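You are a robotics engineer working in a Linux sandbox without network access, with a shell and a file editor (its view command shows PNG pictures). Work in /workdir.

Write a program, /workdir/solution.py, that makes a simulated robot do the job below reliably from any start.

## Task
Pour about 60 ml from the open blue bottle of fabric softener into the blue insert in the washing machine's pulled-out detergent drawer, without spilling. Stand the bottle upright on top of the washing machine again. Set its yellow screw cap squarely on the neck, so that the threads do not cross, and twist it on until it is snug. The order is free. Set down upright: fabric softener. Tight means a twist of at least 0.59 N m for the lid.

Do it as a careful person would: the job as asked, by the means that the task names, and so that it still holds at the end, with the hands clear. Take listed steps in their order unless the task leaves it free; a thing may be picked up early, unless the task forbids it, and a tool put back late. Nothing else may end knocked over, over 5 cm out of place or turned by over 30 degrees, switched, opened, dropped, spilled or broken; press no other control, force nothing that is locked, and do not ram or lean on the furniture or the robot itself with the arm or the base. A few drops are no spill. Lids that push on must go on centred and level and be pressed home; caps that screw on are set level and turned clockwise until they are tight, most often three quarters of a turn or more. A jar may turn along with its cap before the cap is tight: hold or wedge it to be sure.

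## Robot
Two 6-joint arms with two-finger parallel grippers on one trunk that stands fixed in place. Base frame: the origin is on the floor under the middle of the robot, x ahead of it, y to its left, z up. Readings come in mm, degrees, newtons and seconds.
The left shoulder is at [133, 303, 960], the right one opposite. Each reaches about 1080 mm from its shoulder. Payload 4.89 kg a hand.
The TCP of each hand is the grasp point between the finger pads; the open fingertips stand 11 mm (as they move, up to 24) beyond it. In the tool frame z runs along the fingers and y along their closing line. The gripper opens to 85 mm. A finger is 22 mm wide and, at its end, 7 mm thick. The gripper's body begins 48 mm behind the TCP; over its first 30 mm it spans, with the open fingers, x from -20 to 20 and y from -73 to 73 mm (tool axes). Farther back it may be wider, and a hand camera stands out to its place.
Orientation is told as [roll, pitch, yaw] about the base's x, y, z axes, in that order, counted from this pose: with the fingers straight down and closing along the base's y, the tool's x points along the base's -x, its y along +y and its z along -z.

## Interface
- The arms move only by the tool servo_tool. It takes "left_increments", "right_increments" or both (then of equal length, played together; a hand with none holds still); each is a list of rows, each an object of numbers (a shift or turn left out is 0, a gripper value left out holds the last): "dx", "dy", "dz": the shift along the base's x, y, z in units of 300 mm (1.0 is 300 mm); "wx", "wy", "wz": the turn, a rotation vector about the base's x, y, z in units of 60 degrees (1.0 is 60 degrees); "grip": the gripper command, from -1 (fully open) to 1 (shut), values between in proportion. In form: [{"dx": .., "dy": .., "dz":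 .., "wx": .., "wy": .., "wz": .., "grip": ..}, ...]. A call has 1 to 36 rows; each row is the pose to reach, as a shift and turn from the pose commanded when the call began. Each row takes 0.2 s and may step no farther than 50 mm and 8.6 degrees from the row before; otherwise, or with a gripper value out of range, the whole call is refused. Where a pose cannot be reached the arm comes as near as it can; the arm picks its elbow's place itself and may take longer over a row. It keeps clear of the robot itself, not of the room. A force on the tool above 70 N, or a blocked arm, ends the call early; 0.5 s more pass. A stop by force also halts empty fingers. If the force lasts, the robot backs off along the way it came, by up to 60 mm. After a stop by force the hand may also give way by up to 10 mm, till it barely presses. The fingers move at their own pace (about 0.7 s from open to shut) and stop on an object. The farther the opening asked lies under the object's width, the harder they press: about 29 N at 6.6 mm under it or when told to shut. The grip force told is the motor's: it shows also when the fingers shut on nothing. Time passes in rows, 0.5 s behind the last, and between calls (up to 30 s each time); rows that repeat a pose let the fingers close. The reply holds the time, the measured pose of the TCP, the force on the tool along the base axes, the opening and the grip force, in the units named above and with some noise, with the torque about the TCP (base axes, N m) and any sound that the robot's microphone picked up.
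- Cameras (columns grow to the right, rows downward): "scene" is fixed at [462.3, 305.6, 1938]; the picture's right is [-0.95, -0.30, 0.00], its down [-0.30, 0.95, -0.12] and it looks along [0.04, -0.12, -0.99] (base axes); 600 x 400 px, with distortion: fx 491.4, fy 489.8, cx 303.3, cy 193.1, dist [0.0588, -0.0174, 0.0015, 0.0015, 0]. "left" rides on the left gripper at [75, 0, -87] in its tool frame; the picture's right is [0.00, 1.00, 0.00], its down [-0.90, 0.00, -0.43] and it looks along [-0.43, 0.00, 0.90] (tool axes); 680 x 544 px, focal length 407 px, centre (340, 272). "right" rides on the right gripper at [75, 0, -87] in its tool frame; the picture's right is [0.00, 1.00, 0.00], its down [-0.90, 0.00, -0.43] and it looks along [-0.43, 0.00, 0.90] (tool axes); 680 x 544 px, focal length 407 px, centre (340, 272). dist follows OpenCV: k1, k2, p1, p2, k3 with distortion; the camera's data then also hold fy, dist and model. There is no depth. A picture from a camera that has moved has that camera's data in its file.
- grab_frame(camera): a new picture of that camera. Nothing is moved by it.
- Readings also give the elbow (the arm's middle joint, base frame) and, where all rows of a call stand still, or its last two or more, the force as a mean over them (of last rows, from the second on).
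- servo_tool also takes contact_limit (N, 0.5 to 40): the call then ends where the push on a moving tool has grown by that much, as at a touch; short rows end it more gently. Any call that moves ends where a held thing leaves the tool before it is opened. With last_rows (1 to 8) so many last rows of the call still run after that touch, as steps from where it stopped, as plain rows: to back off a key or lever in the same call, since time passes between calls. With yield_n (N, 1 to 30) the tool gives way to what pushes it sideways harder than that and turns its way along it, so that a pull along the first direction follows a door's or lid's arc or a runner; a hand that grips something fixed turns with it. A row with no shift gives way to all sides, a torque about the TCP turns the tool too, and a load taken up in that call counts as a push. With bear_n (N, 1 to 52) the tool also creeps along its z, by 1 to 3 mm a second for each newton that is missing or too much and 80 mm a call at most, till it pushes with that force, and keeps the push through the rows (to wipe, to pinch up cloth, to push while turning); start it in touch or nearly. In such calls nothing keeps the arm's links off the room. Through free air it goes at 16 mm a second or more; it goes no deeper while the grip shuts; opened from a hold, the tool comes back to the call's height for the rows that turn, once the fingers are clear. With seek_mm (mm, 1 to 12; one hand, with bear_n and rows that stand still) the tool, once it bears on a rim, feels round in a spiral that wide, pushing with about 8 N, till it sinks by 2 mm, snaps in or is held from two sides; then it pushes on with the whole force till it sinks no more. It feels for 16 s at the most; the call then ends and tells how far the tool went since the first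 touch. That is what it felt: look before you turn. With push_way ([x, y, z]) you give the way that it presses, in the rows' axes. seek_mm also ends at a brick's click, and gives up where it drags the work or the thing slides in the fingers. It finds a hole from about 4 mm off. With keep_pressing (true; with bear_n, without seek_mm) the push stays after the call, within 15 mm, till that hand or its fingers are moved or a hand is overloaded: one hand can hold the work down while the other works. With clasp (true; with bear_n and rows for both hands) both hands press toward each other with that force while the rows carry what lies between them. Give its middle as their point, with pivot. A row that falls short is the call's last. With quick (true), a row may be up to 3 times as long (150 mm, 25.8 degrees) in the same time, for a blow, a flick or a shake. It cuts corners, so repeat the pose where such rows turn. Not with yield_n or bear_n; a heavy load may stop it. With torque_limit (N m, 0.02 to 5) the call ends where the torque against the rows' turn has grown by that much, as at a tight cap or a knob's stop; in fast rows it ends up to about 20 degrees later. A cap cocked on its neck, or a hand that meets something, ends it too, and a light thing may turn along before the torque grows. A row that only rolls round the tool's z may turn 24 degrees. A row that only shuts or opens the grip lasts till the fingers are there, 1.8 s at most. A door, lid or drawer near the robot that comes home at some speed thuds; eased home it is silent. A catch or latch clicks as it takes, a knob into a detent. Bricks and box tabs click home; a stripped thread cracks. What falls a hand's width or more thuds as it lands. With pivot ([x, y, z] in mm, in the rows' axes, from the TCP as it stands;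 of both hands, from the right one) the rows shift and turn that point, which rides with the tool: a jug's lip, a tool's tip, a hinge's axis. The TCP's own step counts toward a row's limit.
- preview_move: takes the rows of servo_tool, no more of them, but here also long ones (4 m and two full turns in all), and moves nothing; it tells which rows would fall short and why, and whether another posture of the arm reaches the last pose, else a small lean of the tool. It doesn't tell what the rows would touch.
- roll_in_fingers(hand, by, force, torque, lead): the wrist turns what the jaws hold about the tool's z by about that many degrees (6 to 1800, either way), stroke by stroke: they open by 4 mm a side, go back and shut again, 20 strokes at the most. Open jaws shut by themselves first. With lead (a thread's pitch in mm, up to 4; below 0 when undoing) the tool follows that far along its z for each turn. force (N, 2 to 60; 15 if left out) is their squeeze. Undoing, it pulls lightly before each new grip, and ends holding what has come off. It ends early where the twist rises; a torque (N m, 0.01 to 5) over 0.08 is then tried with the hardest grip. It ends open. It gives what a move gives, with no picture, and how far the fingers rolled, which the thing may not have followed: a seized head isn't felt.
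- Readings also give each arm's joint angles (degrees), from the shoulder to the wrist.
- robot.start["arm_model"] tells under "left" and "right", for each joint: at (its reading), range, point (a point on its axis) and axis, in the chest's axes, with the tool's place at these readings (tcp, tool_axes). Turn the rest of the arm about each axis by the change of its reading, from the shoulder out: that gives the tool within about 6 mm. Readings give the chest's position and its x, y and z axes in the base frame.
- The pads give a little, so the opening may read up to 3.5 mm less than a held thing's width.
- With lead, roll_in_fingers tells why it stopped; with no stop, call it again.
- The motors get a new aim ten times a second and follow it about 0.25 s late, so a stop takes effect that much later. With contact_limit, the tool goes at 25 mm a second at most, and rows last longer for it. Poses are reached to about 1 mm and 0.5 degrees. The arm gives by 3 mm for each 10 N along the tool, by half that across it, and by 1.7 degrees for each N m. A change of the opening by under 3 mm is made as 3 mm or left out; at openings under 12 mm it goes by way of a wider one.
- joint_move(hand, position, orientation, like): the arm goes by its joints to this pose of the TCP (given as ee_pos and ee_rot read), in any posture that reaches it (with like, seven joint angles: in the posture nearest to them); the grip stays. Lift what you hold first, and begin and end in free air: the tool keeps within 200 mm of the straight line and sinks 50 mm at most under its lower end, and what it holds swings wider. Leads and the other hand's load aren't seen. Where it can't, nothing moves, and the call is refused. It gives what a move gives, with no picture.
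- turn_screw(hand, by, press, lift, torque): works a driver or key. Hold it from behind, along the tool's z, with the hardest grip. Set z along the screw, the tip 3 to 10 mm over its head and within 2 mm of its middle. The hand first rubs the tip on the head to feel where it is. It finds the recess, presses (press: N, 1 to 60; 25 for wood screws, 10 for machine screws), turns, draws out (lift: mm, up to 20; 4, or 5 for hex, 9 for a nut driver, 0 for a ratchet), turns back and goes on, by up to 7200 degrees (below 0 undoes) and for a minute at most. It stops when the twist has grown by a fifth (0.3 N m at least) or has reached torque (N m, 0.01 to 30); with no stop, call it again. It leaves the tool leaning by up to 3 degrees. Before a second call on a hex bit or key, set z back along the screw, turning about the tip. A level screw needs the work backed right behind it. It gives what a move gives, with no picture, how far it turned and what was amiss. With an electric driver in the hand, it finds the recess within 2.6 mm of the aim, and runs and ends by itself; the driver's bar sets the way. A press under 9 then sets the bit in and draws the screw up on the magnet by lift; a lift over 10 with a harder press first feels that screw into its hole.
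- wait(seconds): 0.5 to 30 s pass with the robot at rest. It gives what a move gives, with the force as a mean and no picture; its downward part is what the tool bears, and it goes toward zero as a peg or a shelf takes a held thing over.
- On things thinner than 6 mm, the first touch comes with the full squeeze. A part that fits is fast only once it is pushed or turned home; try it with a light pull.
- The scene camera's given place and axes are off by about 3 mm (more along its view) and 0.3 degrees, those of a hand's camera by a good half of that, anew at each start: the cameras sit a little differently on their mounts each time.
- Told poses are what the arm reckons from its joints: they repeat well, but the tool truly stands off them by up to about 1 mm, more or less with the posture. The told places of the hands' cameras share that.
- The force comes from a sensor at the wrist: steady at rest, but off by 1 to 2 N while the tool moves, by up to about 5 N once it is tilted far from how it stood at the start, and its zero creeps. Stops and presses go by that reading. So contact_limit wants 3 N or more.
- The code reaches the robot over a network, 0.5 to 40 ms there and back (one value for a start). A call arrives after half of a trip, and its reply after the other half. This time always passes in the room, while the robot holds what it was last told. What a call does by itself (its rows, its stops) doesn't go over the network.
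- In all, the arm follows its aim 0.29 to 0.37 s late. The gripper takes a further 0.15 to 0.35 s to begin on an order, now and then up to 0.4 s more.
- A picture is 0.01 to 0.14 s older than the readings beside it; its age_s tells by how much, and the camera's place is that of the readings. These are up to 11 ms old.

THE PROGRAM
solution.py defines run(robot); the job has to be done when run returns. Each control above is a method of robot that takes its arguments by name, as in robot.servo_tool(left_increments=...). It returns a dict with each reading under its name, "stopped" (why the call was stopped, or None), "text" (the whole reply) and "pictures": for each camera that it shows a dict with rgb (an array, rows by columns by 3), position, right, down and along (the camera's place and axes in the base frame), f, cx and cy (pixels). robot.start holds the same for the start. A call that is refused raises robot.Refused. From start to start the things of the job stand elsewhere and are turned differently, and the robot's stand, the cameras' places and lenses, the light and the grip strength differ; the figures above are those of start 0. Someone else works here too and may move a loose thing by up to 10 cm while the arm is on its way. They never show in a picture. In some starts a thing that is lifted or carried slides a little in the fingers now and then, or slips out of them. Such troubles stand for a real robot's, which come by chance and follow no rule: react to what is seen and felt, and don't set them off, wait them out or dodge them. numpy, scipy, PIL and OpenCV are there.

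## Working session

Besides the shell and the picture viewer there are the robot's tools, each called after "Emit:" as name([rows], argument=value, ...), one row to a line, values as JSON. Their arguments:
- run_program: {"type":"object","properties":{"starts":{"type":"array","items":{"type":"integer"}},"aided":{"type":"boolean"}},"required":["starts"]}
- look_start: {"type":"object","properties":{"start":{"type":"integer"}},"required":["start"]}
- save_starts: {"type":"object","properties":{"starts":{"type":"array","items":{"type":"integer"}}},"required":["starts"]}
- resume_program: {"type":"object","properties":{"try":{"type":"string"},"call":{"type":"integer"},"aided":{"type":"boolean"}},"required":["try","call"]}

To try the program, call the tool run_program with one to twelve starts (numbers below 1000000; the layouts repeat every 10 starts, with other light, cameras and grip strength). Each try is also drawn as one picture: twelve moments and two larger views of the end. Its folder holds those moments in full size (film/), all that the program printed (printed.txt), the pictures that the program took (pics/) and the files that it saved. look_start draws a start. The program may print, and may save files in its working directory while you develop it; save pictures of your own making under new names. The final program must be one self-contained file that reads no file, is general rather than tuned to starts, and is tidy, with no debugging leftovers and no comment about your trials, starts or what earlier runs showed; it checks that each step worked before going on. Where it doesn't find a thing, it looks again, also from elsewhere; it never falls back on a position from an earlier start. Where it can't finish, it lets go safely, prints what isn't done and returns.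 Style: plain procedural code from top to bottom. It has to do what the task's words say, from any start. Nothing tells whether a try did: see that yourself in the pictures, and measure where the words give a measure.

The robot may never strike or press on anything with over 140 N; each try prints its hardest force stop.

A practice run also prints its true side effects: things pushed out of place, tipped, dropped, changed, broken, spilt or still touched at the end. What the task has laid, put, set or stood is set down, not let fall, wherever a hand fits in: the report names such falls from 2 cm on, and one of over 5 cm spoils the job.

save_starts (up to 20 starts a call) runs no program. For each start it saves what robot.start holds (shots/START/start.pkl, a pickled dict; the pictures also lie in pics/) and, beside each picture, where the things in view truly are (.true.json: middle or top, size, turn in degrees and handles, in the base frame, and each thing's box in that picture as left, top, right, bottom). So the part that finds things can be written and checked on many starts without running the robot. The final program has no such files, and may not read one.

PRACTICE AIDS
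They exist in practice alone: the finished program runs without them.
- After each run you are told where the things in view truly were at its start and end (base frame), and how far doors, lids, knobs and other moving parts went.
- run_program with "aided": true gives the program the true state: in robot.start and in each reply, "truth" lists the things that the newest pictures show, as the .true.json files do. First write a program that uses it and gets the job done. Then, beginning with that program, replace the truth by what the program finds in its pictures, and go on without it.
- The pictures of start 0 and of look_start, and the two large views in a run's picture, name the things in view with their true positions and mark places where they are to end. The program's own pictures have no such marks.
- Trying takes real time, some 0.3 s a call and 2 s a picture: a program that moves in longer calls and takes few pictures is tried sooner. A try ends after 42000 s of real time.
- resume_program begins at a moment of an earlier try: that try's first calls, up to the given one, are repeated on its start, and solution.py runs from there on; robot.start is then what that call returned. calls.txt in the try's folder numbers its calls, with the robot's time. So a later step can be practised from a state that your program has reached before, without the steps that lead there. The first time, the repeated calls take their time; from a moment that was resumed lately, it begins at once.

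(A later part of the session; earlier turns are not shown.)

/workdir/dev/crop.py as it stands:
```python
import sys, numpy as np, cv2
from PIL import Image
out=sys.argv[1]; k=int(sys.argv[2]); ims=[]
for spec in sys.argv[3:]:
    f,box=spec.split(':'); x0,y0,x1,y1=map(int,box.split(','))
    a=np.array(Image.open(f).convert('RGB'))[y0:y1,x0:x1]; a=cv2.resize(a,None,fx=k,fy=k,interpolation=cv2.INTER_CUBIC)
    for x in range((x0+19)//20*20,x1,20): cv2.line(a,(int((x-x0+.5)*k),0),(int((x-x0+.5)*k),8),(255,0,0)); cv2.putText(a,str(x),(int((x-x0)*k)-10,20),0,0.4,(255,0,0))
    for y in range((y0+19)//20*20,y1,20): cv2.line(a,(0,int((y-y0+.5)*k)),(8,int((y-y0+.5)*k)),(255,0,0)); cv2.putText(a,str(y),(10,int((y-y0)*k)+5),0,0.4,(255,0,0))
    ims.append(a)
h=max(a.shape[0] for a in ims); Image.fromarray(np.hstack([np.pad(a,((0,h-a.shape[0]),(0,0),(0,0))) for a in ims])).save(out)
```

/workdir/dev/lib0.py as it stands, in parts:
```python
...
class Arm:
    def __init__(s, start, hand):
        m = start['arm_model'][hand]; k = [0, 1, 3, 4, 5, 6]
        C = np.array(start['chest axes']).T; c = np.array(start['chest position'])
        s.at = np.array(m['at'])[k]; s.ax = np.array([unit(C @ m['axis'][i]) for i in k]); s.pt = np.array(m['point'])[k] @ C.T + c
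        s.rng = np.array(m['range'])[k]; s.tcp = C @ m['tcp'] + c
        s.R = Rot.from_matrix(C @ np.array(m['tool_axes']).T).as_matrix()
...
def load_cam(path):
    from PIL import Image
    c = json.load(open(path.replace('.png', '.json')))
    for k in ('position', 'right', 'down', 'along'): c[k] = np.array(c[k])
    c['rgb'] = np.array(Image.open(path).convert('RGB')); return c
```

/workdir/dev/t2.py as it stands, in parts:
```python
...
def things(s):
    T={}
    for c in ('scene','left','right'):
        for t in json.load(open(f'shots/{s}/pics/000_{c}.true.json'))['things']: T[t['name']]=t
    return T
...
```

```bash
mkdir -p /workdir/src; cd /workdir/src; cat > a_base.py <<'E'
"""Pour fabric softener into the washing machine's drawer, stand the bottle back and screw its cap on.

One hand (the holder) grips the bottle from the side, pours by rolling and steadies the bottle afterwards.
The other (the capper) works from above: it watches, turns the bottle by its neck if need be, and fits the cap.
Units are mm, degrees, N and s. Poses are 4 x 4 matrices in the base frame; `w` holds what is known of the world.
"""
from types import SimpleNamespace

import cv2
import numpy as np
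from scipy.optimize import least_squares
from scipy.spatial.transform import Rotation

HANDS = ('right', 'left')
UP = np.array([0., 0., 1.])

DOSE = 60.              # ml
TWIST = 0.78            # N m, safely above the 0.59 that counts as tight
TOP = 850.              # height of the washing machine's top
INSERT_FOOT = 741.      # height of the drawer's floor
MOUTH = 232.            # heights over the bottle's foot: the mouth as it shows in pictures,
RIM = 263.              # the rim that the cap meets and the liquid runs over,
NECK_GRIP = 252.        # and where the neck is gripped from above
CAP_GRIP = 28.          # height of the grip over the cap's lower edge
CAP_SEAT = 29.          # how far the cap sinks over the neck before the thread takes it

# Boxes in the machine's frame: origin under its front left corner, x along the front, y toward the wall.
FURNITURE = np.array([[[0, 0, 0], [1200, 500, TOP]],               # washing machine and dryer
                      [[197, -50, 0], [1200, 0, 815]],             # their dials and doors
                      [[15, -200, 0], [197, -148, 817]],           # the drawer's front and handle
                      [[-3000, -3000, 0], [3000, 3000, 797]],      # the drawer and all else that is low
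                      [[-3000, 500, 0], [3000, 3000, 3000]]])      # the wall
MAST = np.array([[-115, -35, 0], [-45, 35, 2000]])                 # on the robot's trunk, in the base frame
# Upright cylinders (x, radius, height) that enclose each loose thing with room to spare.
BULK = {'bottle': [(-23, 42, 215), (23, 42, 215), (0, 28, RIM + 3)], 'cap': [(0, 35, 40)], 'soap': [(0, 50, 190)]}


class Trouble(Exception):
    """A step did not work out."""


# ---------------------------------------------------------------- geometry

def turn(axis, degrees):
    return Rotation.from_rotvec(np.radians(degrees) * np.asarray(axis, float)).as_matrix()


def pose(position, axes=np.eye(3)):
    frame = np.eye(4)
    frame[:3, :3], frame[:3, 3] = axes, position
    return frame


def standing(x, y, yaw=0., z=TOP):
    return pose([x, y, z], turn(UP, yaw))


def yaw_of(frame):
    return np.degrees(np.arctan2(frame[1, 0], frame[0, 0]))


def place(frames, points):
    """Points given in each of the frames, in the frames' parent."""
    return np.asarray(points, float) @ np.swapaxes(frames[..., :3, :3], -1, -2) + frames[..., None, :3, 3]


def raised(frame, height):
    return pose(height * UP) @ frame


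def backed(tool, distance):
    """The tool's pose drawn back along its fingers."""
    return tool @ pose([0, 0, -distance])


def from_above(position, yaw, lean=0.):
    """A pose with the fingers down, leaning toward the yaw that the hand's camera faces."""
    return pose(position, turn(UP, yaw) @ turn([0, 1, 0], 180 - lean))


def difference(a, b):
    """Shift and rotation vector that lead from pose a to pose b."""
    return b[:3, 3] - a[:3, 3], np.degrees(Rotation.from_matrix(b[:3, :3] @ a[:3, :3].T).as_rotvec())


def distance(a, b):
    return np.linalg.norm(a[:3, 3] - b[:3, 3])


def route(*poses, step=45., swing=8.):
    """Poses on straight lines through the given ones, easing in and out of each."""
    path = []
    for a, b in zip(poses, poses[1:]):
        shift, rotation = difference(a, b)
        count = int(np.pi / 2 * max(np.linalg.norm(shift) / step, np.linalg.norm(rotation) / swing)) + 1
        for part in (1 - np.cos(np.pi * np.arange(1, count + 1) / count)) / 2:
            path.append(pose(a[:3, 3] + part * shift, turn(rotation, part) @ a[:3, :3]))
    return np.array(path)


def rings(sections, squareness=1., count=24):
    """Points on level ovals, each given as (height, half length, half width)."""
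    angle = np.linspace(0, 2 * np.pi, count, endpoint=False)
    x, y = (np.sign(v) * np.abs(v) ** (1 / squareness) for v in (np.cos(angle), np.sin(angle)))
    return np.vstack([np.column_stack([a * x, b * y, np.full(count, z)]) for z, a, b in sections])


SIDE_GRIP = pose([-10, 0, 110], [[0, 0, 1], [0, -1, 0], [1, 0, 0]])    # the holder's tool in the bottle's frame
BOTTLE_HULL = rings([(0, 56, 33), (70, 56, 33), (135, 56, 33), (195, 56, 33), (230, 23, 23), (RIM, 23, 23)], 1.3, 12)
CAP_HULL = rings([(0, 25, 25)], count=8)


# ---------------------------------------------------------------- the arms

SHOULDER = np.array([60., -420., 960.])     # of the right arm; the left arm is its mirror image
UPPER_ARM, FOREARM, WRIST_SIDE, WRIST_LINK, HAND_LENGTH = 425., 392., 134., 100., 242.
JOINT_LIMITS = np.array([[-165, -90, 20, -60, 22, -170], [165, 105, 152, 265, 135, 170]])
# Spheres (x, y, z, radius) round the gripper and its camera, in the tool's frame.
HAND_SPHERES = np.array([[0, 0, -95, 50], [85, 0, -100, 34], [-50, 0, -75, 28], [0, 48, -40, 28], [0, -48, -40, 28],
                         [0, 44, 2, 15], [0, -44, 2, 15]], float)
TRUNK_END, FOREARM_END, WRIST_END = 7, 12, 17       # where these parts end in the list of an arm's spheres


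def mirror(hand):
    return np.array([1., 1. if hand == 'right' else -1., 1.])


def dot(a, b):
    return (a * b).sum(-1)


def joints_for(hand, tools, wrist):
    """Joint angles for tool poses, elbow up, NaN where out of reach. wrist is the sign of the fifth joint."""
    tools = np.asarray(tools).reshape(-1, 4, 4)
    x, z, tcp = (tools[:, :3, k] * mirror(hand) for k in (0, 2, 3))
    centre = tcp - HAND_LENGTH * z - SHOULDER
    with np.errstate(invalid='ignore', divide='ignore'):
        pan = np.arctan2(centre[:, 1], centre[:, 0]) - np.arcsin(WRIST_SIDE / np.hypot(centre[:, 0], centre[:, 1]))
        out = np.column_stack([np.cos(pan), np.sin(pan), 0 * pan])
        side = np.cross(UP, out)
        bend = wrist * np.arccos(dot(z, side))
        link = np.cross(z, side) / np.sin(bend)[:, None]
        end = centre - WRIST_LINK * link
        far, high = dot(end, out), end[:, 2]
        elbow = np.arccos((far ** 2 + high ** 2 - UPPER_ARM ** 2 - FOREARM ** 2) / (2 * UPPER_ARM * FOREARM))
        lift = np.arctan2(far, high) - np.arctan2(FOREARM * np.sin(elbow), UPPER_ARM + FOREARM * np.cos(elbow))
        nod = (lift + elbow - np.arctan2(-link[:, 2], dot(link, out)) + 1.3) % (2 * np.pi) - 1.3
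        roll = np.arctan2(-dot(x, np.cross(z, link)), -dot(x, link))
    return np.degrees(np.column_stack([pan, lift, elbow, nod, bend, roll]))


def arm_spheres(hand, joints, load=()):
    """Centres (one set for each row of joints) and radii of spheres round the arm, its hand and the load."""
    pan, lift, elbow, nod, bend, roll = np.radians(np.atleast_2d(joints)).T[:, :, None]
    out = np.hstack([np.cos(pan), np.sin(pan), 0 * pan])
    side = np.cross(UP, out)
    upper, fore, link, across = (out * np.sin(a) + UP * np.cos(a) for a in
                                 (lift, lift + elbow, lift + elbow - nod + np.pi / 2, lift + elbow - nod + np.pi))
    z = across * np.sin(bend) + side * np.cos(bend)
    x = -link * np.cos(roll) - np.cross(z, link) * np.sin(roll)
    knee = SHOULDER + UPPER_ARM * upper
    end = knee + FOREARM * fore
    centre = end + WRIST_SIDE * side + WRIST_LINK * link
    spheres = [(SHOULDER + 0 * z, 90), (SHOULDER - 100 * UP + 0 * z, 90)]
    spheres += [(SHOULDER + 138 * side + t * UPPER_ARM * upper, 78) for t in (0, .25, .5, .75, 1)]
    spheres += [(knee + 7 * side + t * FOREARM * fore, r) for t, r in ((0, 75), (.2, 60), (.4, 60), (.6, 60), (.8, 60))]
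    spheres += [(end - 5 * side, 65), (end + WRIST_SIDE * side - 12 * link, 65), (centre - 12 * z, 63),
                (centre + 50 * z, 55), (centre + 100 * z, 55)]
    x, z, tcp = x * mirror(hand), z * mirror(hand), (centre + HAND_LENGTH * z) * mirror(hand)
    carried = np.vstack([HAND_SPHERES, *load])
    centres = np.concatenate([np.stack([c for c, _ in spheres], 1) * mirror(hand),
                              tcp[:, None] + carried[:, :3] @ np.stack([x, np.cross(z, x), z], 1)], 1)
    return centres, np.r_[[r for _, r in spheres], carried[:, 3]]


def load_of(hull, grip, margin):
    """Spheres round a held thing, in the tool's frame. grip is the tool's pose in the thing's frame."""
    return [np.column_stack([place(np.linalg.inv(grip), hull), np.full(len(hull), margin)])]


def sphere_gap(a, b):
    """Least gap between two sets of spheres, for each row of the first."""
    square = dot(a[0], a[0])[:, :, None] + dot(b[0], b[0])[:, None] - 2 * a[0] @ np.swapaxes(b[0], 1, 2)
    return (np.sqrt(np.abs(square)) - a[1][:, None] - b[1]).min((1, 2))


def box_gap(points, box):
    beyond = np.maximum(box[0] - points, points - box[1])
    return np.linalg.norm(np.maximum(beyond, 0), axis=-1) + np.minimum(beyond.max(-1), 0)


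def clearance(w, hand, joints, things, load=()):
    """For each row of joints, the room that the arm keeps from furniture, things, itself and its joint limits."""
    centres, radii = arm_spheres(hand, joints, load)
    local = place(np.linalg.inv(w.machine), centres)
    gaps = [box_gap(local, box) for box in FURNITURE] + [box_gap(centres, MAST)]
    for name, frame in things.items():
        for x, radius, height in BULK[name]:
            offset = centres - place(frame, [[x, 0, 0]])
            aside, above = np.hypot(offset[..., 0], offset[..., 1]) - radius, offset[..., 2] - height
            gaps.append(np.hypot(np.maximum(aside, 0), np.maximum(above, 0)))
    room = (np.min(gaps, 0) - radii)[:, TRUNK_END - 3:].min(1)
    for near, far in ((TRUNK_END, FOREARM_END), (FOREARM_END, WRIST_END)):
        room = np.minimum(room, sphere_gap((centres[:, :near], radii[:near]), (centres[:, far:], radii[far:])))
    angles = np.array(joints, float, ndmin=2)
    angles[:, 4] = np.abs(angles[:, 4])
    slack = 3 * np.minimum(angles - JOINT_LIMITS[0], JOINT_LIMITS[1] - angles).min(1)
    return np.nan_to_num(np.minimum(room, slack), nan=-1000.)


def path_clearance(w, hand, joints, things, load=()):
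    """The least clearance along a path, which has to be free of jumps in the joints."""
    if not np.abs(np.diff(joints, axis=0)).max(initial=0) < 40:
        return -1000.
    return clearance(w, hand, joints, things, load).min()


def other(hand):
    return 'left' if hand == 'right' else 'right'


def without(w, *names):
    return {name: frame for name, frame in w.things.items() if name not in names}


def tool_of(w, hand):
    axes = Rotation.from_euler('xyz', w.reply[hand + '_ee_rot'], degrees=True).as_matrix()
    return pose(w.reply[hand + '_ee_pos'], axes @ np.diag([-1., 1., -1.]))


def joints_of(w, hand):
    return np.delete(w.reply[hand + '_joint angles'], 2)[None]


def wrist_of(w, hand):
    return np.sign(joints_of(w, hand)[0, 4])


E
cat > b_see.py <<'E'
# ---------------------------------------------------------------- seeing

# For each thing: range of hue, least saturation, least brightness, height of its foot, and its outline.
LOOKS = {
    'bottle': ((216, 250), .40, .03, TOP, rings([(2, 50.5, 24), (40, 53, 26), (130, 55, 31), (150, 55.2, 32),
                                                 (170, 53.6, 29.7), (MOUTH, 21.3, 21.3)], 1.3)),
    'cap': ((33, 64), .50, .20, TOP, rings([(0, 25, 25), (32, 24.5, 24.5), (36, 21, 21)])),
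    'soap': ((85, 160), .18, .10, TOP, rings([(2, 29, 29), (120, 30, 30), (155, 17, 17)])),
    'insert': ((190, 216), .30, .08, INSERT_FOOT, rings([(12, 54, 54), (50, 55, 55)], 3.5, 32)),
}
COMPASS = rings([(0, 1, 1)], count=32)[:, :2].T


def project(picture, points):
    offset = np.asarray(points) - picture['position']
    depth = np.maximum(offset @ picture['along'], 1.)
    x, y = (np.clip(offset @ picture[axis] / depth, -1.5, 1.5) for axis in ('right', 'down'))
    k1, k2, p1, p2, k3 = picture.get('dist', np.zeros(5))
    r2 = x * x + y * y
    gain = 1 + r2 * (k1 + r2 * (k2 + r2 * k3))
    x, y = x * gain + 2 * p1 * x * y + p2 * (r2 + 2 * x * x), y * gain + p1 * (r2 + 2 * y * y) + 2 * p2 * x * y
    return np.stack([picture['cx'] + picture['f'] * x, picture['cy'] + picture.get('fy', picture['f']) * y], -1)


def on_level(picture, pixel, z):
    """The point at height z that a pixel shows, lens distortion aside."""
    x, y = (np.asarray(pixel) - [picture['cx'], picture['cy']]) / picture['f']
    ray = x * np.array(picture['right']) + y * np.array(picture['down']) + picture['along']
    return picture['position'] + ray * (z - picture['position'][2]) / ray[2]


def pixels_per_mm(picture, point):
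    return picture['f'] / max((point - np.array(picture['position'])) @ picture['along'], 30.)


def outline_mask(picture, points, grow=0):
    mask = np.zeros(picture['rgb'].shape[:2], np.uint8)
    cv2.fillConvexPoly(mask, cv2.convexHull(np.round(project(picture, points)).astype(np.int32)), 1)
    return cv2.dilate(mask, np.ones((2 * grow + 1, 2 * grow + 1), np.uint8)) > 0


def hsv_of(picture):
    smooth = cv2.GaussianBlur(np.asarray(picture['rgb'], np.float32) / 255, (3, 3), 0)
    return cv2.split(cv2.cvtColor(smooth, cv2.COLOR_RGB2HSV))


def colour_mask(picture, name):
    (low, high), least_saturation, least_value = LOOKS[name][:3]
    hue, saturation, value = hsv_of(picture)
    mask = (hue > low) & (hue < high) & (saturation > least_saturation) & (value > least_value)
    return cv2.morphologyEx(mask.astype(np.uint8), cv2.MORPH_OPEN, np.ones((3, 3), np.uint8)) > 0


def fit_outline(picture, mask, shape, frame_for, guesses):
    """Fit a shape's convex outline to a mask. frame_for makes the shape's pose from the numbers sought.

    Returns the pose and the share of the outline that agrees with the mask.
    """
    hull = cv2.convexHull(np.argwhere(mask)[:, ::-1].astype(np.int32))[:, 0]
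    reach = hull @ COMPASS
    tips = hull[reach.argmax(0)]
    whole = ((tips > 1) & (tips < np.array(mask.shape[::-1]) - 2)).all(1)

    def misfit(numbers):
        return whole * ((project(picture, place(frame_for(numbers), shape)) @ COMPASS).max(0) - reach.max(0) - .5)

    rough = [least_squares(misfit, guess, loss='soft_l1', f_scale=2., max_nfev=25).x for guess in guesses]
    best = min((least_squares(misfit, start, loss='cauchy', max_nfev=25) for start in rough), key=lambda fit: fit.cost)
    frame = frame_for(best.x)
    tolerance = 1.2 + 1.5 * pixels_per_mm(picture, place(frame, shape).mean(0))
    return frame, np.mean(whole & (np.abs(best.fun) < tolerance))


def plausible(w, name, frame):
    """Whether a thing of this kind can be at this place."""
    if w.machine is None:
        return np.hypot(*frame[:2, 3]) < 1200
    x, y = (np.linalg.inv(w.machine) @ frame)[:2, 3]
    return (20 < x < 200 and -150 < y < 20) if name == 'insert' else (0 < x < 700 and 0 < y < 490)


def sightings(w, picture, name):
    """Poses at which a picture shows the thing, each with the share of its outline that fits, the best first."""
    foot, shape = LOOKS[name][3:]
    mask = colour_mask(picture, name)
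    if name == 'cap' and 'bottle' in w.things:
        mask &= ~outline_mask(picture, place(w.things['bottle'], LOOKS['bottle'][4]), 2)
    middle = foot + .6 * shape[:, 2].max()
    scale = picture['f'] / max(picture['position'][2] - middle, 100.)
    bridge = 1 + 2 * int(scale * (40 if name == 'soap' else 4))
    count, labels, _, _ = cv2.connectedComponentsWithStats(cv2.dilate(mask.astype(np.uint8), np.ones((bridge, bridge))))
    found = []
    for label in range(1, count):
        blob = mask & (labels == label)
        if blob.sum() < 40:
            continue
        x, y, _ = on_level(picture, np.argwhere(blob).mean(0)[::-1], middle)
        if blob.sum() < .15 * outline_mask(picture, place(standing(x, y, 0, foot), shape)).sum():
            continue
        yaws = {'bottle': (0, 60, 120), 'insert': (0, 30, 60)}.get(name, (0,))
        frame, share = fit_outline(picture, blob, shape, lambda n: standing(*n, foot), [(x, y, yaw) for yaw in yaws])
        if share > .4 and plausible(w, name, frame):
            found.append((share, frame))
    return sorted(found, key=lambda sighting: -sighting[0])


def machine_from(picture, insert):
    """The machine's frame and how well it fits, from the front and left edges of its top beside the insert."""
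    span = np.arange(-700., 700., 2.)
    x, y = np.meshgrid(insert[0, 3] + span, insert[1, 3] + span)
    pixels = project(picture, np.stack([x, y, np.full_like(x, TOP)], -1)).astype(np.float32)
    _, saturation, value = hsv_of(picture)
    white = np.log(value * (1 - saturation) + .05)
    plan = cv2.remap(white, pixels[..., 0], pixels[..., 1], cv2.INTER_LINEAR, borderValue=np.nan)
    front, left = np.arange(10., 560., 14.), np.arange(10., 460., 14.)
    edge = np.vstack([np.column_stack([front, 0 * front]), np.column_stack([0 * left, left])])
    inward = np.repeat([[0., 8.], [8., 0.]], [len(front), len(left)], 0)
    corners = -np.mgrid[70:146:4, -112:1:4].reshape(2, -1).T
    best = (-1., None)
    for yaw in np.arange(0., 360., 1.5):
        axes = turn(UP, yaw)[:2, :2]
        inner, outer = (np.round(((corners[:, None] + edge + k * inward) @ axes.T - span[0]) / 2).astype(int)
                        for k in (1, -1))
        step = plan[inner[..., 1], inner[..., 0]] - plan[outer[..., 1], outer[..., 0]]
        score = np.nan_to_num(np.tanh(step / .4)).mean(1)
        if score.max() > best[0]:
            best = (score.max(), standing(*(insert[:2, 3] + axes @ corners[score.argmax()]), yaw, 0))
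    return best


E
cat > ../dev/t4.py <<'E'
import sys,time,json,pickle; sys.path.insert(0,'dev')
exec(open('src/a_base.py').read()+open('src/b_see.py').read())
from t2 import things
np.set_printoptions(precision=1,suppress=True,linewidth=200)
for s in range(20):
    st=pickle.load(open(f'shots/{s}/start.pkl','rb')); T=things(s)
    w=SimpleNamespace(machine=None,things={},reply=st)
    e=[np.abs(joints_for(h,tool_of(w,h),1)-joints_of(w,h)).max() for h in HANDS]
    e2=[np.abs(arm_spheres(h,joints_of(w,h))[0][0,-7:]-place(tool_of(w,h),HAND_SPHERES[:,:3])).max() for h in HANDS]
    t0=time.time(); P=st['pictures']
    ins=[(c,sh,f) for c in P for sh,f in sightings(w,P[c],'insert')]
    c,sh,f=max(ins,key=lambda v:v[1]); sc,M=machine_from(P['scene'],f); w.machine=M
    tt=T['washing machine top']; Mt=standing(*tt['top'][:2],tt['yaw']+90,0)@pose([-293,-238,0])
    print(s,'ik',np.array(e),np.array(e2),'machine %.2f'%sc,(np.linalg.inv(Mt)@M)[:2,3],'%.1f'%yaw_of(np.linalg.inv(Mt)@M),'clear',[int(clearance(w,h,joints_of(w,h),{})[0]) for h in HANDS],'t %.1f'%(time.time()-t0))
    print('    insert',[(c,round(float(sh),2),(f[:2,3]-T['detergent insert']['centre'][:2]).round().astype(int).tolist()) for c,sh,f in ins])
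    for name,tn in (('bottle','fabric softener'),('cap',None),('soap','gall soap bottle')):
        L=[(c,sh,f) for c in P for sh,f in sightings(w,P[c],name)]
        ref=np.array(T[tn]['centre'][:2]) if tn in T else np.zeros(2)
        print('    '+name,[(c,round(float(sh),2),(f[:2,3]-ref).round().astype(int).tolist())+((round((yaw_of(f)-T[tn]['yaw']+90)%180-90),) if name=='bottle' else ()) for c,sh,f in L])
        if L: w.things[name]=max(L,key=lambda v:v[1])[2]
E
cd ..; python dev/t4.py
```

```text
0 ik [0.  0.1] [0.1 0.1] machine 0.93 [1.1 4.6] 0.0 clear [135, 6] t 0.7
    insert [('scene', 0.75, [0, -5]), ('scene', 0.41, [-590, 421]), ('right', 1.0, [-1, 2])]
    bottle [('scene', 1.0, [1, -2], 1), ('right', 0.47, [0, -2], 2), ('left', 0.69, [1, 1], 0)]
    cap [('scene', 0.94, [799, 216]), ('right', 0.69, [801, 219]), ('left', 0.53, [799, 220])]
    soap [('right', 0.41, [733, 413]), ('left', 0.62, [727, 412])]
1 ik [0.1 0. ] [0.5 0.1] machine 0.98 [-5.8 -3.4] 0.0 clear [135, -5] t 0.7
    insert [('scene', 0.91, [-11, -7]), ('scene', 0.69, [-539, 476]), ('right', 0.56, [3, -2])]
    bottle [('scene', 1.0, [-6, -6], 1), ('right', 0.47, [0, -6], 9), ('left', 0.59, [-1, -2], 4)]
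    cap [('scene', 1.0, [792, 214]), ('left', 0.53, [796, 219])]
    soap [('scene', 0.44, [-9, -18]), ('left', 0.72, [-4, -1])]
2 ik [0.1 0.1] [0.3 0.4] machine 0.82 [1.8 1.6] 0.0 clear [135, 83] t 0.6
    insert [('scene', 0.47, [-1, -8]), ('right', 0.81, [0, -1]), ('left', 0.69, [-5, -2])]
    bottle [('scene', 1.0, [1, -4], -1), ('right', 0.62, [3, 2], 1), ('left', 0.69, [-2, -1], 2)]
    cap [('scene', 0.78, [800, 216]), ('right', 0.66, [801, 222]), ('left', 0.44, [798, 220])]
    soap [('scene', 0.47, [782, 303]), ('left', 0.59, [788, 309])]
3 ik [0.1 0.1] [0.5 0.9] machine 0.96 [6. 3.] 0.0 clear [135, 14] t 0.6
    insert [('scene', 0.84, [1, 0]), ('scene', 0.69, [-615, 457]), ('right', 0.91, [-5, -1]), ('left', 0.69, [-4, -4])]
    bottle [('scene', 1.0, [2, 1], 1), ('right', 0.5, [-5, -9], -4), ('left', 0.78, [-5, -3], -4)]
    cap [('scene', 1.0, [852, 220]), ('right', 0.66, [845, 218]), ('left', 0.47, [847, 218])]
    soap [('scene', 0.44, [895, 402]), ('left', 0.62, [903, 407])]
4 ik [0.1 0.1] [0.7 0.3] machine 0.88 [-0.5 18.1] 0.0 clear [135, 68] t 0.6
    insert [('scene', 0.81, [-1, 6]), ('scene', 0.5, [-534, 439]), ('right', 0.66, [0, 0]), ('left', 0.69, [-1, 0])]
    bottle [('scene', 1.0, [-1, 7], 2), ('right', 0.53, [-2, -4], 2), ('left', 0.88, [0, 1], 3)]
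    cap [('scene', 0.97, [849, 228]), ('right', 0.97, [853, 221]), ('left', 0.47, [852, 222])]
    soap [('scene', 0.47, [714, 418]), ('right', 0.53, [726, 414]), ('left', 0.62, [724, 412])]
5 ik [0. 0.] [0.4 0.3] machine 0.83 [ 5.8 11.1] 0.0 clear [135, 84] t 0.7
    insert [('scene', 0.62, [-594, 452]), ('scene', 0.5, [-5, 0]), ('scene', 0.44, [-623, -616]), ('right', 0.56, [-7, 2]), ('left', 0.88, [1, -5])]
    bottle [('scene', 0.56, [3, -2], 3), ('left', 0.59, [-1, 0], 0)]
    cap [('scene', 0.72, [799, 216]), ('left', 0.47, [803, 219])]
    soap [('scene', 0.47, [689, 403]), ('right', 0.5, [673, 414]), ('left', 0.47, [656, 394])]
6 ik [0.1 0.1] [0.2 0.5] machine 0.94 [5.5 6.5] 0.0 clear [135, 65] t 0.5
    insert [('scene', 0.59, [-1, -8]), ('right', 0.84, [1, 0]), ('left', 0.75, [0, 2])]
    bottle [('scene', 0.97, [-1, -5], -2), ('right', 0.53, [-3, 2], 8), ('left', 0.97, [-2, 1], -1)]
    cap [('scene', 0.75, [848, 218]), ('right', 0.53, [850, 222]), ('left', 0.47, [852, 223])]
    soap [('scene', 0.47, [941, 414]), ('left', 0.62, [922, 412])]
7 ik [0.  0.2] [0.2 0.5] machine 0.96 [-10.5  10.7] -0.0 clear [120, 118] t 0.6
    insert [('scene', 0.62, [-8, 11]), ('scene', 0.53, [-402, 374]), ('right', 0.78, [0, 4]), ('left', 0.56, [0, 0])]
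    bottle [('scene', 1.0, [-4, 7], 0), ('right', 0.44, [11, -7], -26), ('left', 0.66, [-6, 1], 0)]
    cap [('scene', 0.84, [714, -190]), ('right', 1.0, [726, -196])]
    soap [('scene', 0.47, [856, -61]), ('right', 0.59, [879, -77]), ('left', 0.56, [873, -79])]
8 ik [0.1 0.1] [0.2 0.7] machine 0.82 [16.6  4.3] 0.0 clear [135, 25] t 0.7
    insert [('scene', 0.56, [7, -7]), ('scene', 0.53, [-130, -378]), ('scene', 0.53, [-354, 193]), ('right', 0.53, [-2, -2])]
    bottle [('scene', 0.97, [8, -5], -1), ('right', 0.41, [0, -6], -3), ('left', 0.84, [1, 0], 2)]
    cap [('scene', 1.0, [757, 216]), ('right', 0.94, [751, 219]), ('left', 0.47, [751, 221])]
    soap [('scene', 0.47, [736, 469]), ('right', 0.53, [744, 477]), ('left', 0.69, [741, 477])]
9 ik [0.  0.1] [0.3 0.6] machine 0.84 [-4.6 21.8] 0.0 clear [135, 8] t 0.7
    insert [('scene', 1.0, [-10, 10]), ('scene', 0.5, [-685, 60]), ('scene', 0.44, [-216, 347]), ('scene', 0.44, [-258, 710]), ('scene', 0.41, [-62, -421]), ('scene', 0.41, [24, 449]), ('right', 0.62, [3, 2])]
    bottle [('scene', 0.53, [-10, 10], 0), ('left', 0.94, [-2, -2], 1)]
    cap [('scene', 0.97, [788, 232]), ('right', 0.44, [823, 197]), ('left', 0.5, [798, 216])]
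    soap [('scene', 0.44, [805, 421]), ('left', 0.66, [820, 408])]
10 ik [0.1 0.1] [0.3 0.3] machine 0.94 [10.4  7.7] 0.0 clear [135, 10] t 0.6
    insert [('scene', 0.78, [4, 1]), ('scene', 0.56, [-588, -376]), ('scene', 0.53, [-185, -288]), ('scene', 0.5, [-247, 516]), ('scene', 0.41, [-359, -399]), ('right', 0.69, [0, 1])]
    bottle [('scene', 1.0, [4, 3], 1), ('right', 0.44, [1, -1], 4), ('left', 0.66, [-4, 2], 1)]
    cap [('scene', 0.88, [805, 223]), ('right', 0.84, [804, 225]), ('left', 0.44, [794, 221])]
    soap [('scene', 0.41, [715, 408]), ('right', 0.5, [734, 417]), ('left', 0.5, [723, 412])]
11 ik [0.1 0. ] [0.6 0.3] machine 0.96 [6.7 6.1] 0.0 clear [135, 17] t 0.5
    insert [('scene', 1.0, [-6, -2]), ('right', 0.47, [-1, -2]), ('left', 0.59, [-1, -2])]
    bottle [('scene', 0.91, [0, -1], 0), ('right', 0.53, [-5, -6], 2)]
    cap [('scene', 1.0, [800, 218]), ('right', 0.44, [807, 205]), ('left', 0.5, [802, 220])]
    soap [('scene', 0.5, [678, 408]), ('left', 0.72, [672, 411])]
12 ik [0.1 0.1] [0.4 0.5] machine 0.95 [4.8 4.8] 0.0 clear [135, 73] t 0.5
    insert [('scene', 0.5, [4, -1]), ('right', 0.84, [-1, 2]), ('left', 0.78, [-6, -4])]
    bottle [('scene', 1.0, [5, 0], 0), ('right', 0.41, [2, -2], -8), ('left', 0.69, [-1, -2], -2)]
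    cap [('scene', 0.88, [805, 220]), ('left', 0.47, [798, 220])]
    soap [('scene', 0.47, [785, 307]), ('left', 0.66, [788, 308])]
13 ik [0.1 0. ] [0.6 0.1] machine 0.97 [-2.4  3.6] 0.0 clear [135, 20] t 0.5
    insert [('scene', 1.0, [-9, 0]), ('scene', 0.41, [-590, 500]), ('right', 0.56, [-6, 1]), ('left', 0.72, [-1, -3])]
    bottle [('scene', 0.81, [-5, -1], 0), ('right', 0.44, [-6, -8], -4), ('left', 0.75, [-1, -2], 5)]
    cap [('scene', 0.94, [842, 217]), ('left', 0.5, [848, 219])]
    soap [('scene', 0.41, [881, 388]), ('left', 0.66, [904, 409])]
14 ik [0.1 0.1] [0.4 0.6] machine 0.92 [ 8.2 17.2] 0.0 clear [134, 21] t 0.6
    insert [('scene', 0.62, [-1, 5]), ('scene', 0.41, [-576, 370]), ('right', 0.44, [-6, -4])]
    bottle [('scene', 1.0, [3, 7], 2), ('right', 0.53, [0, -9], 3), ('left', 0.75, [1, 0], 1)]
    cap [('scene', 0.97, [852, 228]), ('right', 0.56, [855, 211]), ('left', 0.41, [852, 216])]
    soap [('scene', 0.41, [717, 416]), ('right', 0.56, [729, 406]), ('left', 0.59, [724, 411])]
15 ik [0.1 0.1] [0.3 0.4] machine 0.95 [-3.  11.2] 0.0 clear [134, 83] t 0.6
    insert [('scene', 0.72, [-6, 4]), ('right', 0.88, [0, -1]), ('left', 0.59, [-5, -4])]
    bottle [('scene', 1.0, [0, 3], 0), ('right', 0.66, [-4, 0], 7), ('left', 0.56, [-5, 1], -1)]
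    cap [('scene', 0.88, [800, 225]), ('left', 0.47, [799, 220])]
    soap [('scene', 0.5, [671, 409]), ('right', 0.47, [675, 410]), ('left', 0.53, [654, 395])]
16 ik [0.  0.1] [0.6 0.5] machine 0.96 [1.  2.1] 0.0 clear [135, 51] t 0.6
    insert [('scene', 0.84, [-685, -626]), ('scene', 0.78, [-7, -1]), ('scene', 0.53, [-659, 434]), ('right', 0.94, [0, 0]), ('left', 0.62, [-2, -2])]
    bottle [('scene', 0.97, [-2, -2], -1), ('right', 0.44, [-2, 0], 4), ('left', 0.91, [-1, -1], 1)]
    cap [('scene', 1.0, [843, 218]), ('right', 1.0, [851, 220]), ('left', 0.47, [849, 220])]
    soap [('scene', 0.66, [915, 411]), ('left', 0.59, [919, 410])]
17 ik [0.1 0.1] [0.5 0.5] machine 0.97 [-2.3  8.3] -0.0 clear [115, 113] t 0.5
    insert [('scene', 0.81, [-4, 0]), ('right', 0.72, [-3, -1]), ('left', 0.75, [-1, 0])]
    bottle [('scene', 1.0, [0, 2], 0), ('left', 0.88, [-5, -1], 1)]
    cap [('scene', 1.0, [721, -195]), ('right', 0.91, [723, -200])]
    soap [('scene', 0.47, [869, -71]), ('right', 0.62, [874, -83]), ('left', 0.53, [849, -70])]
18 ik [0.1 0.1] [0.5 0.6] machine 0.80 [-1.2  4.1] 0.0 clear [135, 12] t 0.8
    insert [('scene', 0.59, [1, -11]), ('scene', 0.53, [-229, 267]), ('scene', 0.53, [-386, 375]), ('scene', 0.47, [-490, -402]), ('right', 0.47, [1, -5])]
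    bottle [('scene', 0.91, [1, -3], 2), ('right', 0.44, [-3, -9], -5), ('left', 0.69, [0, -3], 2)]
    cap [('scene', 0.62, [749, 217]), ('left', 0.53, [749, 218])]
    soap [('scene', 0.44, [729, 469]), ('left', 0.62, [738, 473])]
19 ik [0.1 0.1] [0.5 0.4] machine 0.79 [ 3.9 10.2] 0.0 clear [135, 74] t 0.7
    insert [('scene', 0.59, [10, 6]), ('scene', 0.56, [-446, 501]), ('scene', 0.47, [-535, -375]), ('scene', 0.47, [-213, 186]), ('right', 0.59, [-1, -2]), ('left', 0.66, [-1, -2])]
    bottle [('scene', 0.97, [3, 4], 0), ('right', 0.5, [-1, -8], -5), ('left', 1.0, [2, 2], 0)]
    cap [('scene', 0.69, [799, 222]), ('right', 0.5, [800, 219]), ('left', 0.53, [804, 221])]
    soap [('scene', 0.44, [812, 416]), ('left', 0.66, [825, 413])]
```

```bash
cd /workdir; grep -n truth runs/008_start1/printed.txt | cut -c1-200 | head; cat > dev/t5.py <<'E'
import sys,time,json,pickle; sys.path.insert(0,'dev')
exec(open('src/a_base.py').read()+open('src/b_see.py').read())
from lib0 import load_cam
np.set_printoptions(precision=1,suppress=True,linewidth=200)
def blob(p,name,at):
    m=colour_mask(p,name); return m&outline_mask(p,place(at,rings([(-5,42,42),(190 if name=='soap' else 45,42,42)])))
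def calib(name,files,at,make,x0):
    obs=[]
    for f in files:
        p=load_cam(f); m=blob(p,name,at); pts=np.argwhere(m)[:,::-1]; obs.append((p,(pts@COMPASS).max(0)+.5))
    def res(x):
        return np.concatenate([(project(p,place(at@pose([x[0],x[1],0]),make(x[2:])))@COMPASS).max(0)-h for p,h in obs])
    r=least_squares(res,[0,0,*x0],loss='soft_l1'); print(name,r.x); print(r.fun.reshape(len(obs),-1))
R='runs/008_start1/pics/%s_left.png'
calib('cap',[R%k for k in('007','027','030')],standing(800,220),lambda x:rings([(0,x[0],x[0]),(x[1],x[2],x[2]),(x[3],x[4],x[4])],count=48),[25,32,24.5,36,21])
calib('soap',[R%k for k in('000','007','036','040')]+['shots/11/pics/000_left.png'],standing(672,410),lambda x:rings([(x[5],x[0],x[0]),(x[1],x[2],x[2]),(x[3],x[4],x[4])]),[29,120,30,155,17,2])
E
python dev/t5.py; python dev/crop.py dev/a.png 4 runs/008_start1/pics/007_left.png:250,110,430,270 runs/008_start1/pics/007_left.png:450,200,610,350
```

```text
6:   truth [('fabric softener', [569.0, 221.0, 982.0], -100.0, 0), ('lid', [800.0, 220.0, 868.0], -90.0, 0)]
18:   truth [('fabric softener', [569.0, 220.0, 981.0], -100.0, 0), ('lid', [800.0, 220.0, 868.0], -90.0, 0)]
20:   truth [('fabric softener', [569.0, 220.0, 981.0], -100.0, 0), ('lid', [800.0, 220.0, 868.0], -90.0, 0)]
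22:   truth [('fabric softener', [569.0, 221.0, 981.0], -100.0, 0), ('lid', [800.0, 220.0, 868.0], -90.0, 0)]
25:   truth [('fabric softener', [569.0, 221.0, 982.0], -100.0, 0), ('lid', [568.0, 220.0, 1167.0], -90.0, 0)]
50:   truth [('fabric softener', [569.0, 220.0, 981.0], -100.0, 0), ('lid', [568.0, 220.0, 1131.0], -90.0, 0)]
51:   truth [('fabric softener', [569.0, 220.0, 981.0], -100.0, 0), ('lid', [568.0, 220.0, 1131.0], -90.0, 0)]
76:   truth [('fabric softener', [569.0, 220.0, 982.0], -100.0, 0), ('lid', [569.0, 220.0, 1102.0], 109.0, 0)]
101:   truth [('fabric softener', [569.0, 220.0, 982.0], -100.0, 0), ('lid', [569.0, 220.0, 1102.0], 109.0, 0)]
126:   truth [('fabric softener', [569.0, 220.0, 982.0], -100.0, 0), ('lid', [569.0, 220.0, 1102.0], 109.0, 0)]
cap [-1.1 -1.3 22.8 32.8 23.8 34.4 22.6]
[[ 1.2  1.1  1.3  1.5  1.8  1.6  1.6  1.7  1.8  1.8  1.8  1.9  2.2  1.6  1.4  1.2  0.8  0.1 -0.4 -1.  -1.3 -1.9 -1.8 -0.9  0.8  0.6 -0.9 -1.6 -1.7 -1.1 -0.7  0.1]
 [-0.5 -0.8 -1.3 -1.6 -1.4 -1.6 -1.5 -0.9 -0.7 -0.8 -0.6 -0.2  0.4  0.6  0.1 -0.1  0.2  0.1  0.1  4.6  6.1  3.9  2.   1.6  2.1  1.2  2.2  3.9  3.9  3.4  0.2 -0.7]
 [ 1.9  0.7 -0.1 -1.  -1.3 -0.4  0.4 -0.1  0.6 -0.3 -0.4  0.1  0.8  1.4  2.5 -0.3 -0.8 -1.9  0.8 -2.6 -4.2 -4.  -3.5 -2.7 -0.6 -0.7 -2.  -2.3 -0.3  1.7  3.9  1.6]]
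soap [ -1.2  -0.7  29.4 125.8  28.  100.5  12.    1.2]
[[ 0.4  1.   1.5  0.7  0.2  0.4  1.4  3.3  6.2  3.1  1.1  0.  -0.2 -0.3  0.  -0.3 -0.1  0.9 -0.1 -0.4 -0.1 -1.  -0.8 -1.2 -0.9 -0.8 -0.7 -0.4 -0.2 -0.1  0.3  1.2]
 [-0.2 -0.4  0.1  1.8  4.4  8.2  4.8  2.8  2.   0.9  0.4  0.4 -0.3 -0.3 -0.4 -0.5 -0.6 -0.6  0.1 -0.2  0.1 -0.2 -0.3 -0.4 -0.  -0.3  0.1  1.2  0.1  0.5  1.   0.2]
 [-0.7 -2.4 -2.7 -1.7  0.6  4.3  2.4  0.5  0.3 -0.2 -0.6 -0.3 -0.8 -0.6 -0.6 -0.6 -0.1 -0.2  0.3  0.2  0.2  0.2 -0.   0.3  0.6  0.1 -0.2  0.6 -0.4  1.   0.8 -0.5]
 [-2.1 -3.7 -4.7 -4.4 -2.6  1.  -0.9 -2.5 -2.1 -0.7 -0.2 -0.2 -1.3 -0.7 -0.3 -0.6 -0.4 -0.3 -0.3  0.2 -0.2  0.   0.1 -0.2  0.9 -0.2 -0.7 -0.2 -0.1  1.2 -0.4 -1.2]
 [-1.  -0.9 -0.9 -1.3 -1.7 -1.4 -0.3  1.7  3.6  1.4  0.2 -0.2  0.2  0.6  1.1  1.2  1.5  3.6  2.8  2.3  1.9  2.   2.   1.7  1.6  0.9  0.8  0.6  0.8  0.4  0.4  1. ]]
```

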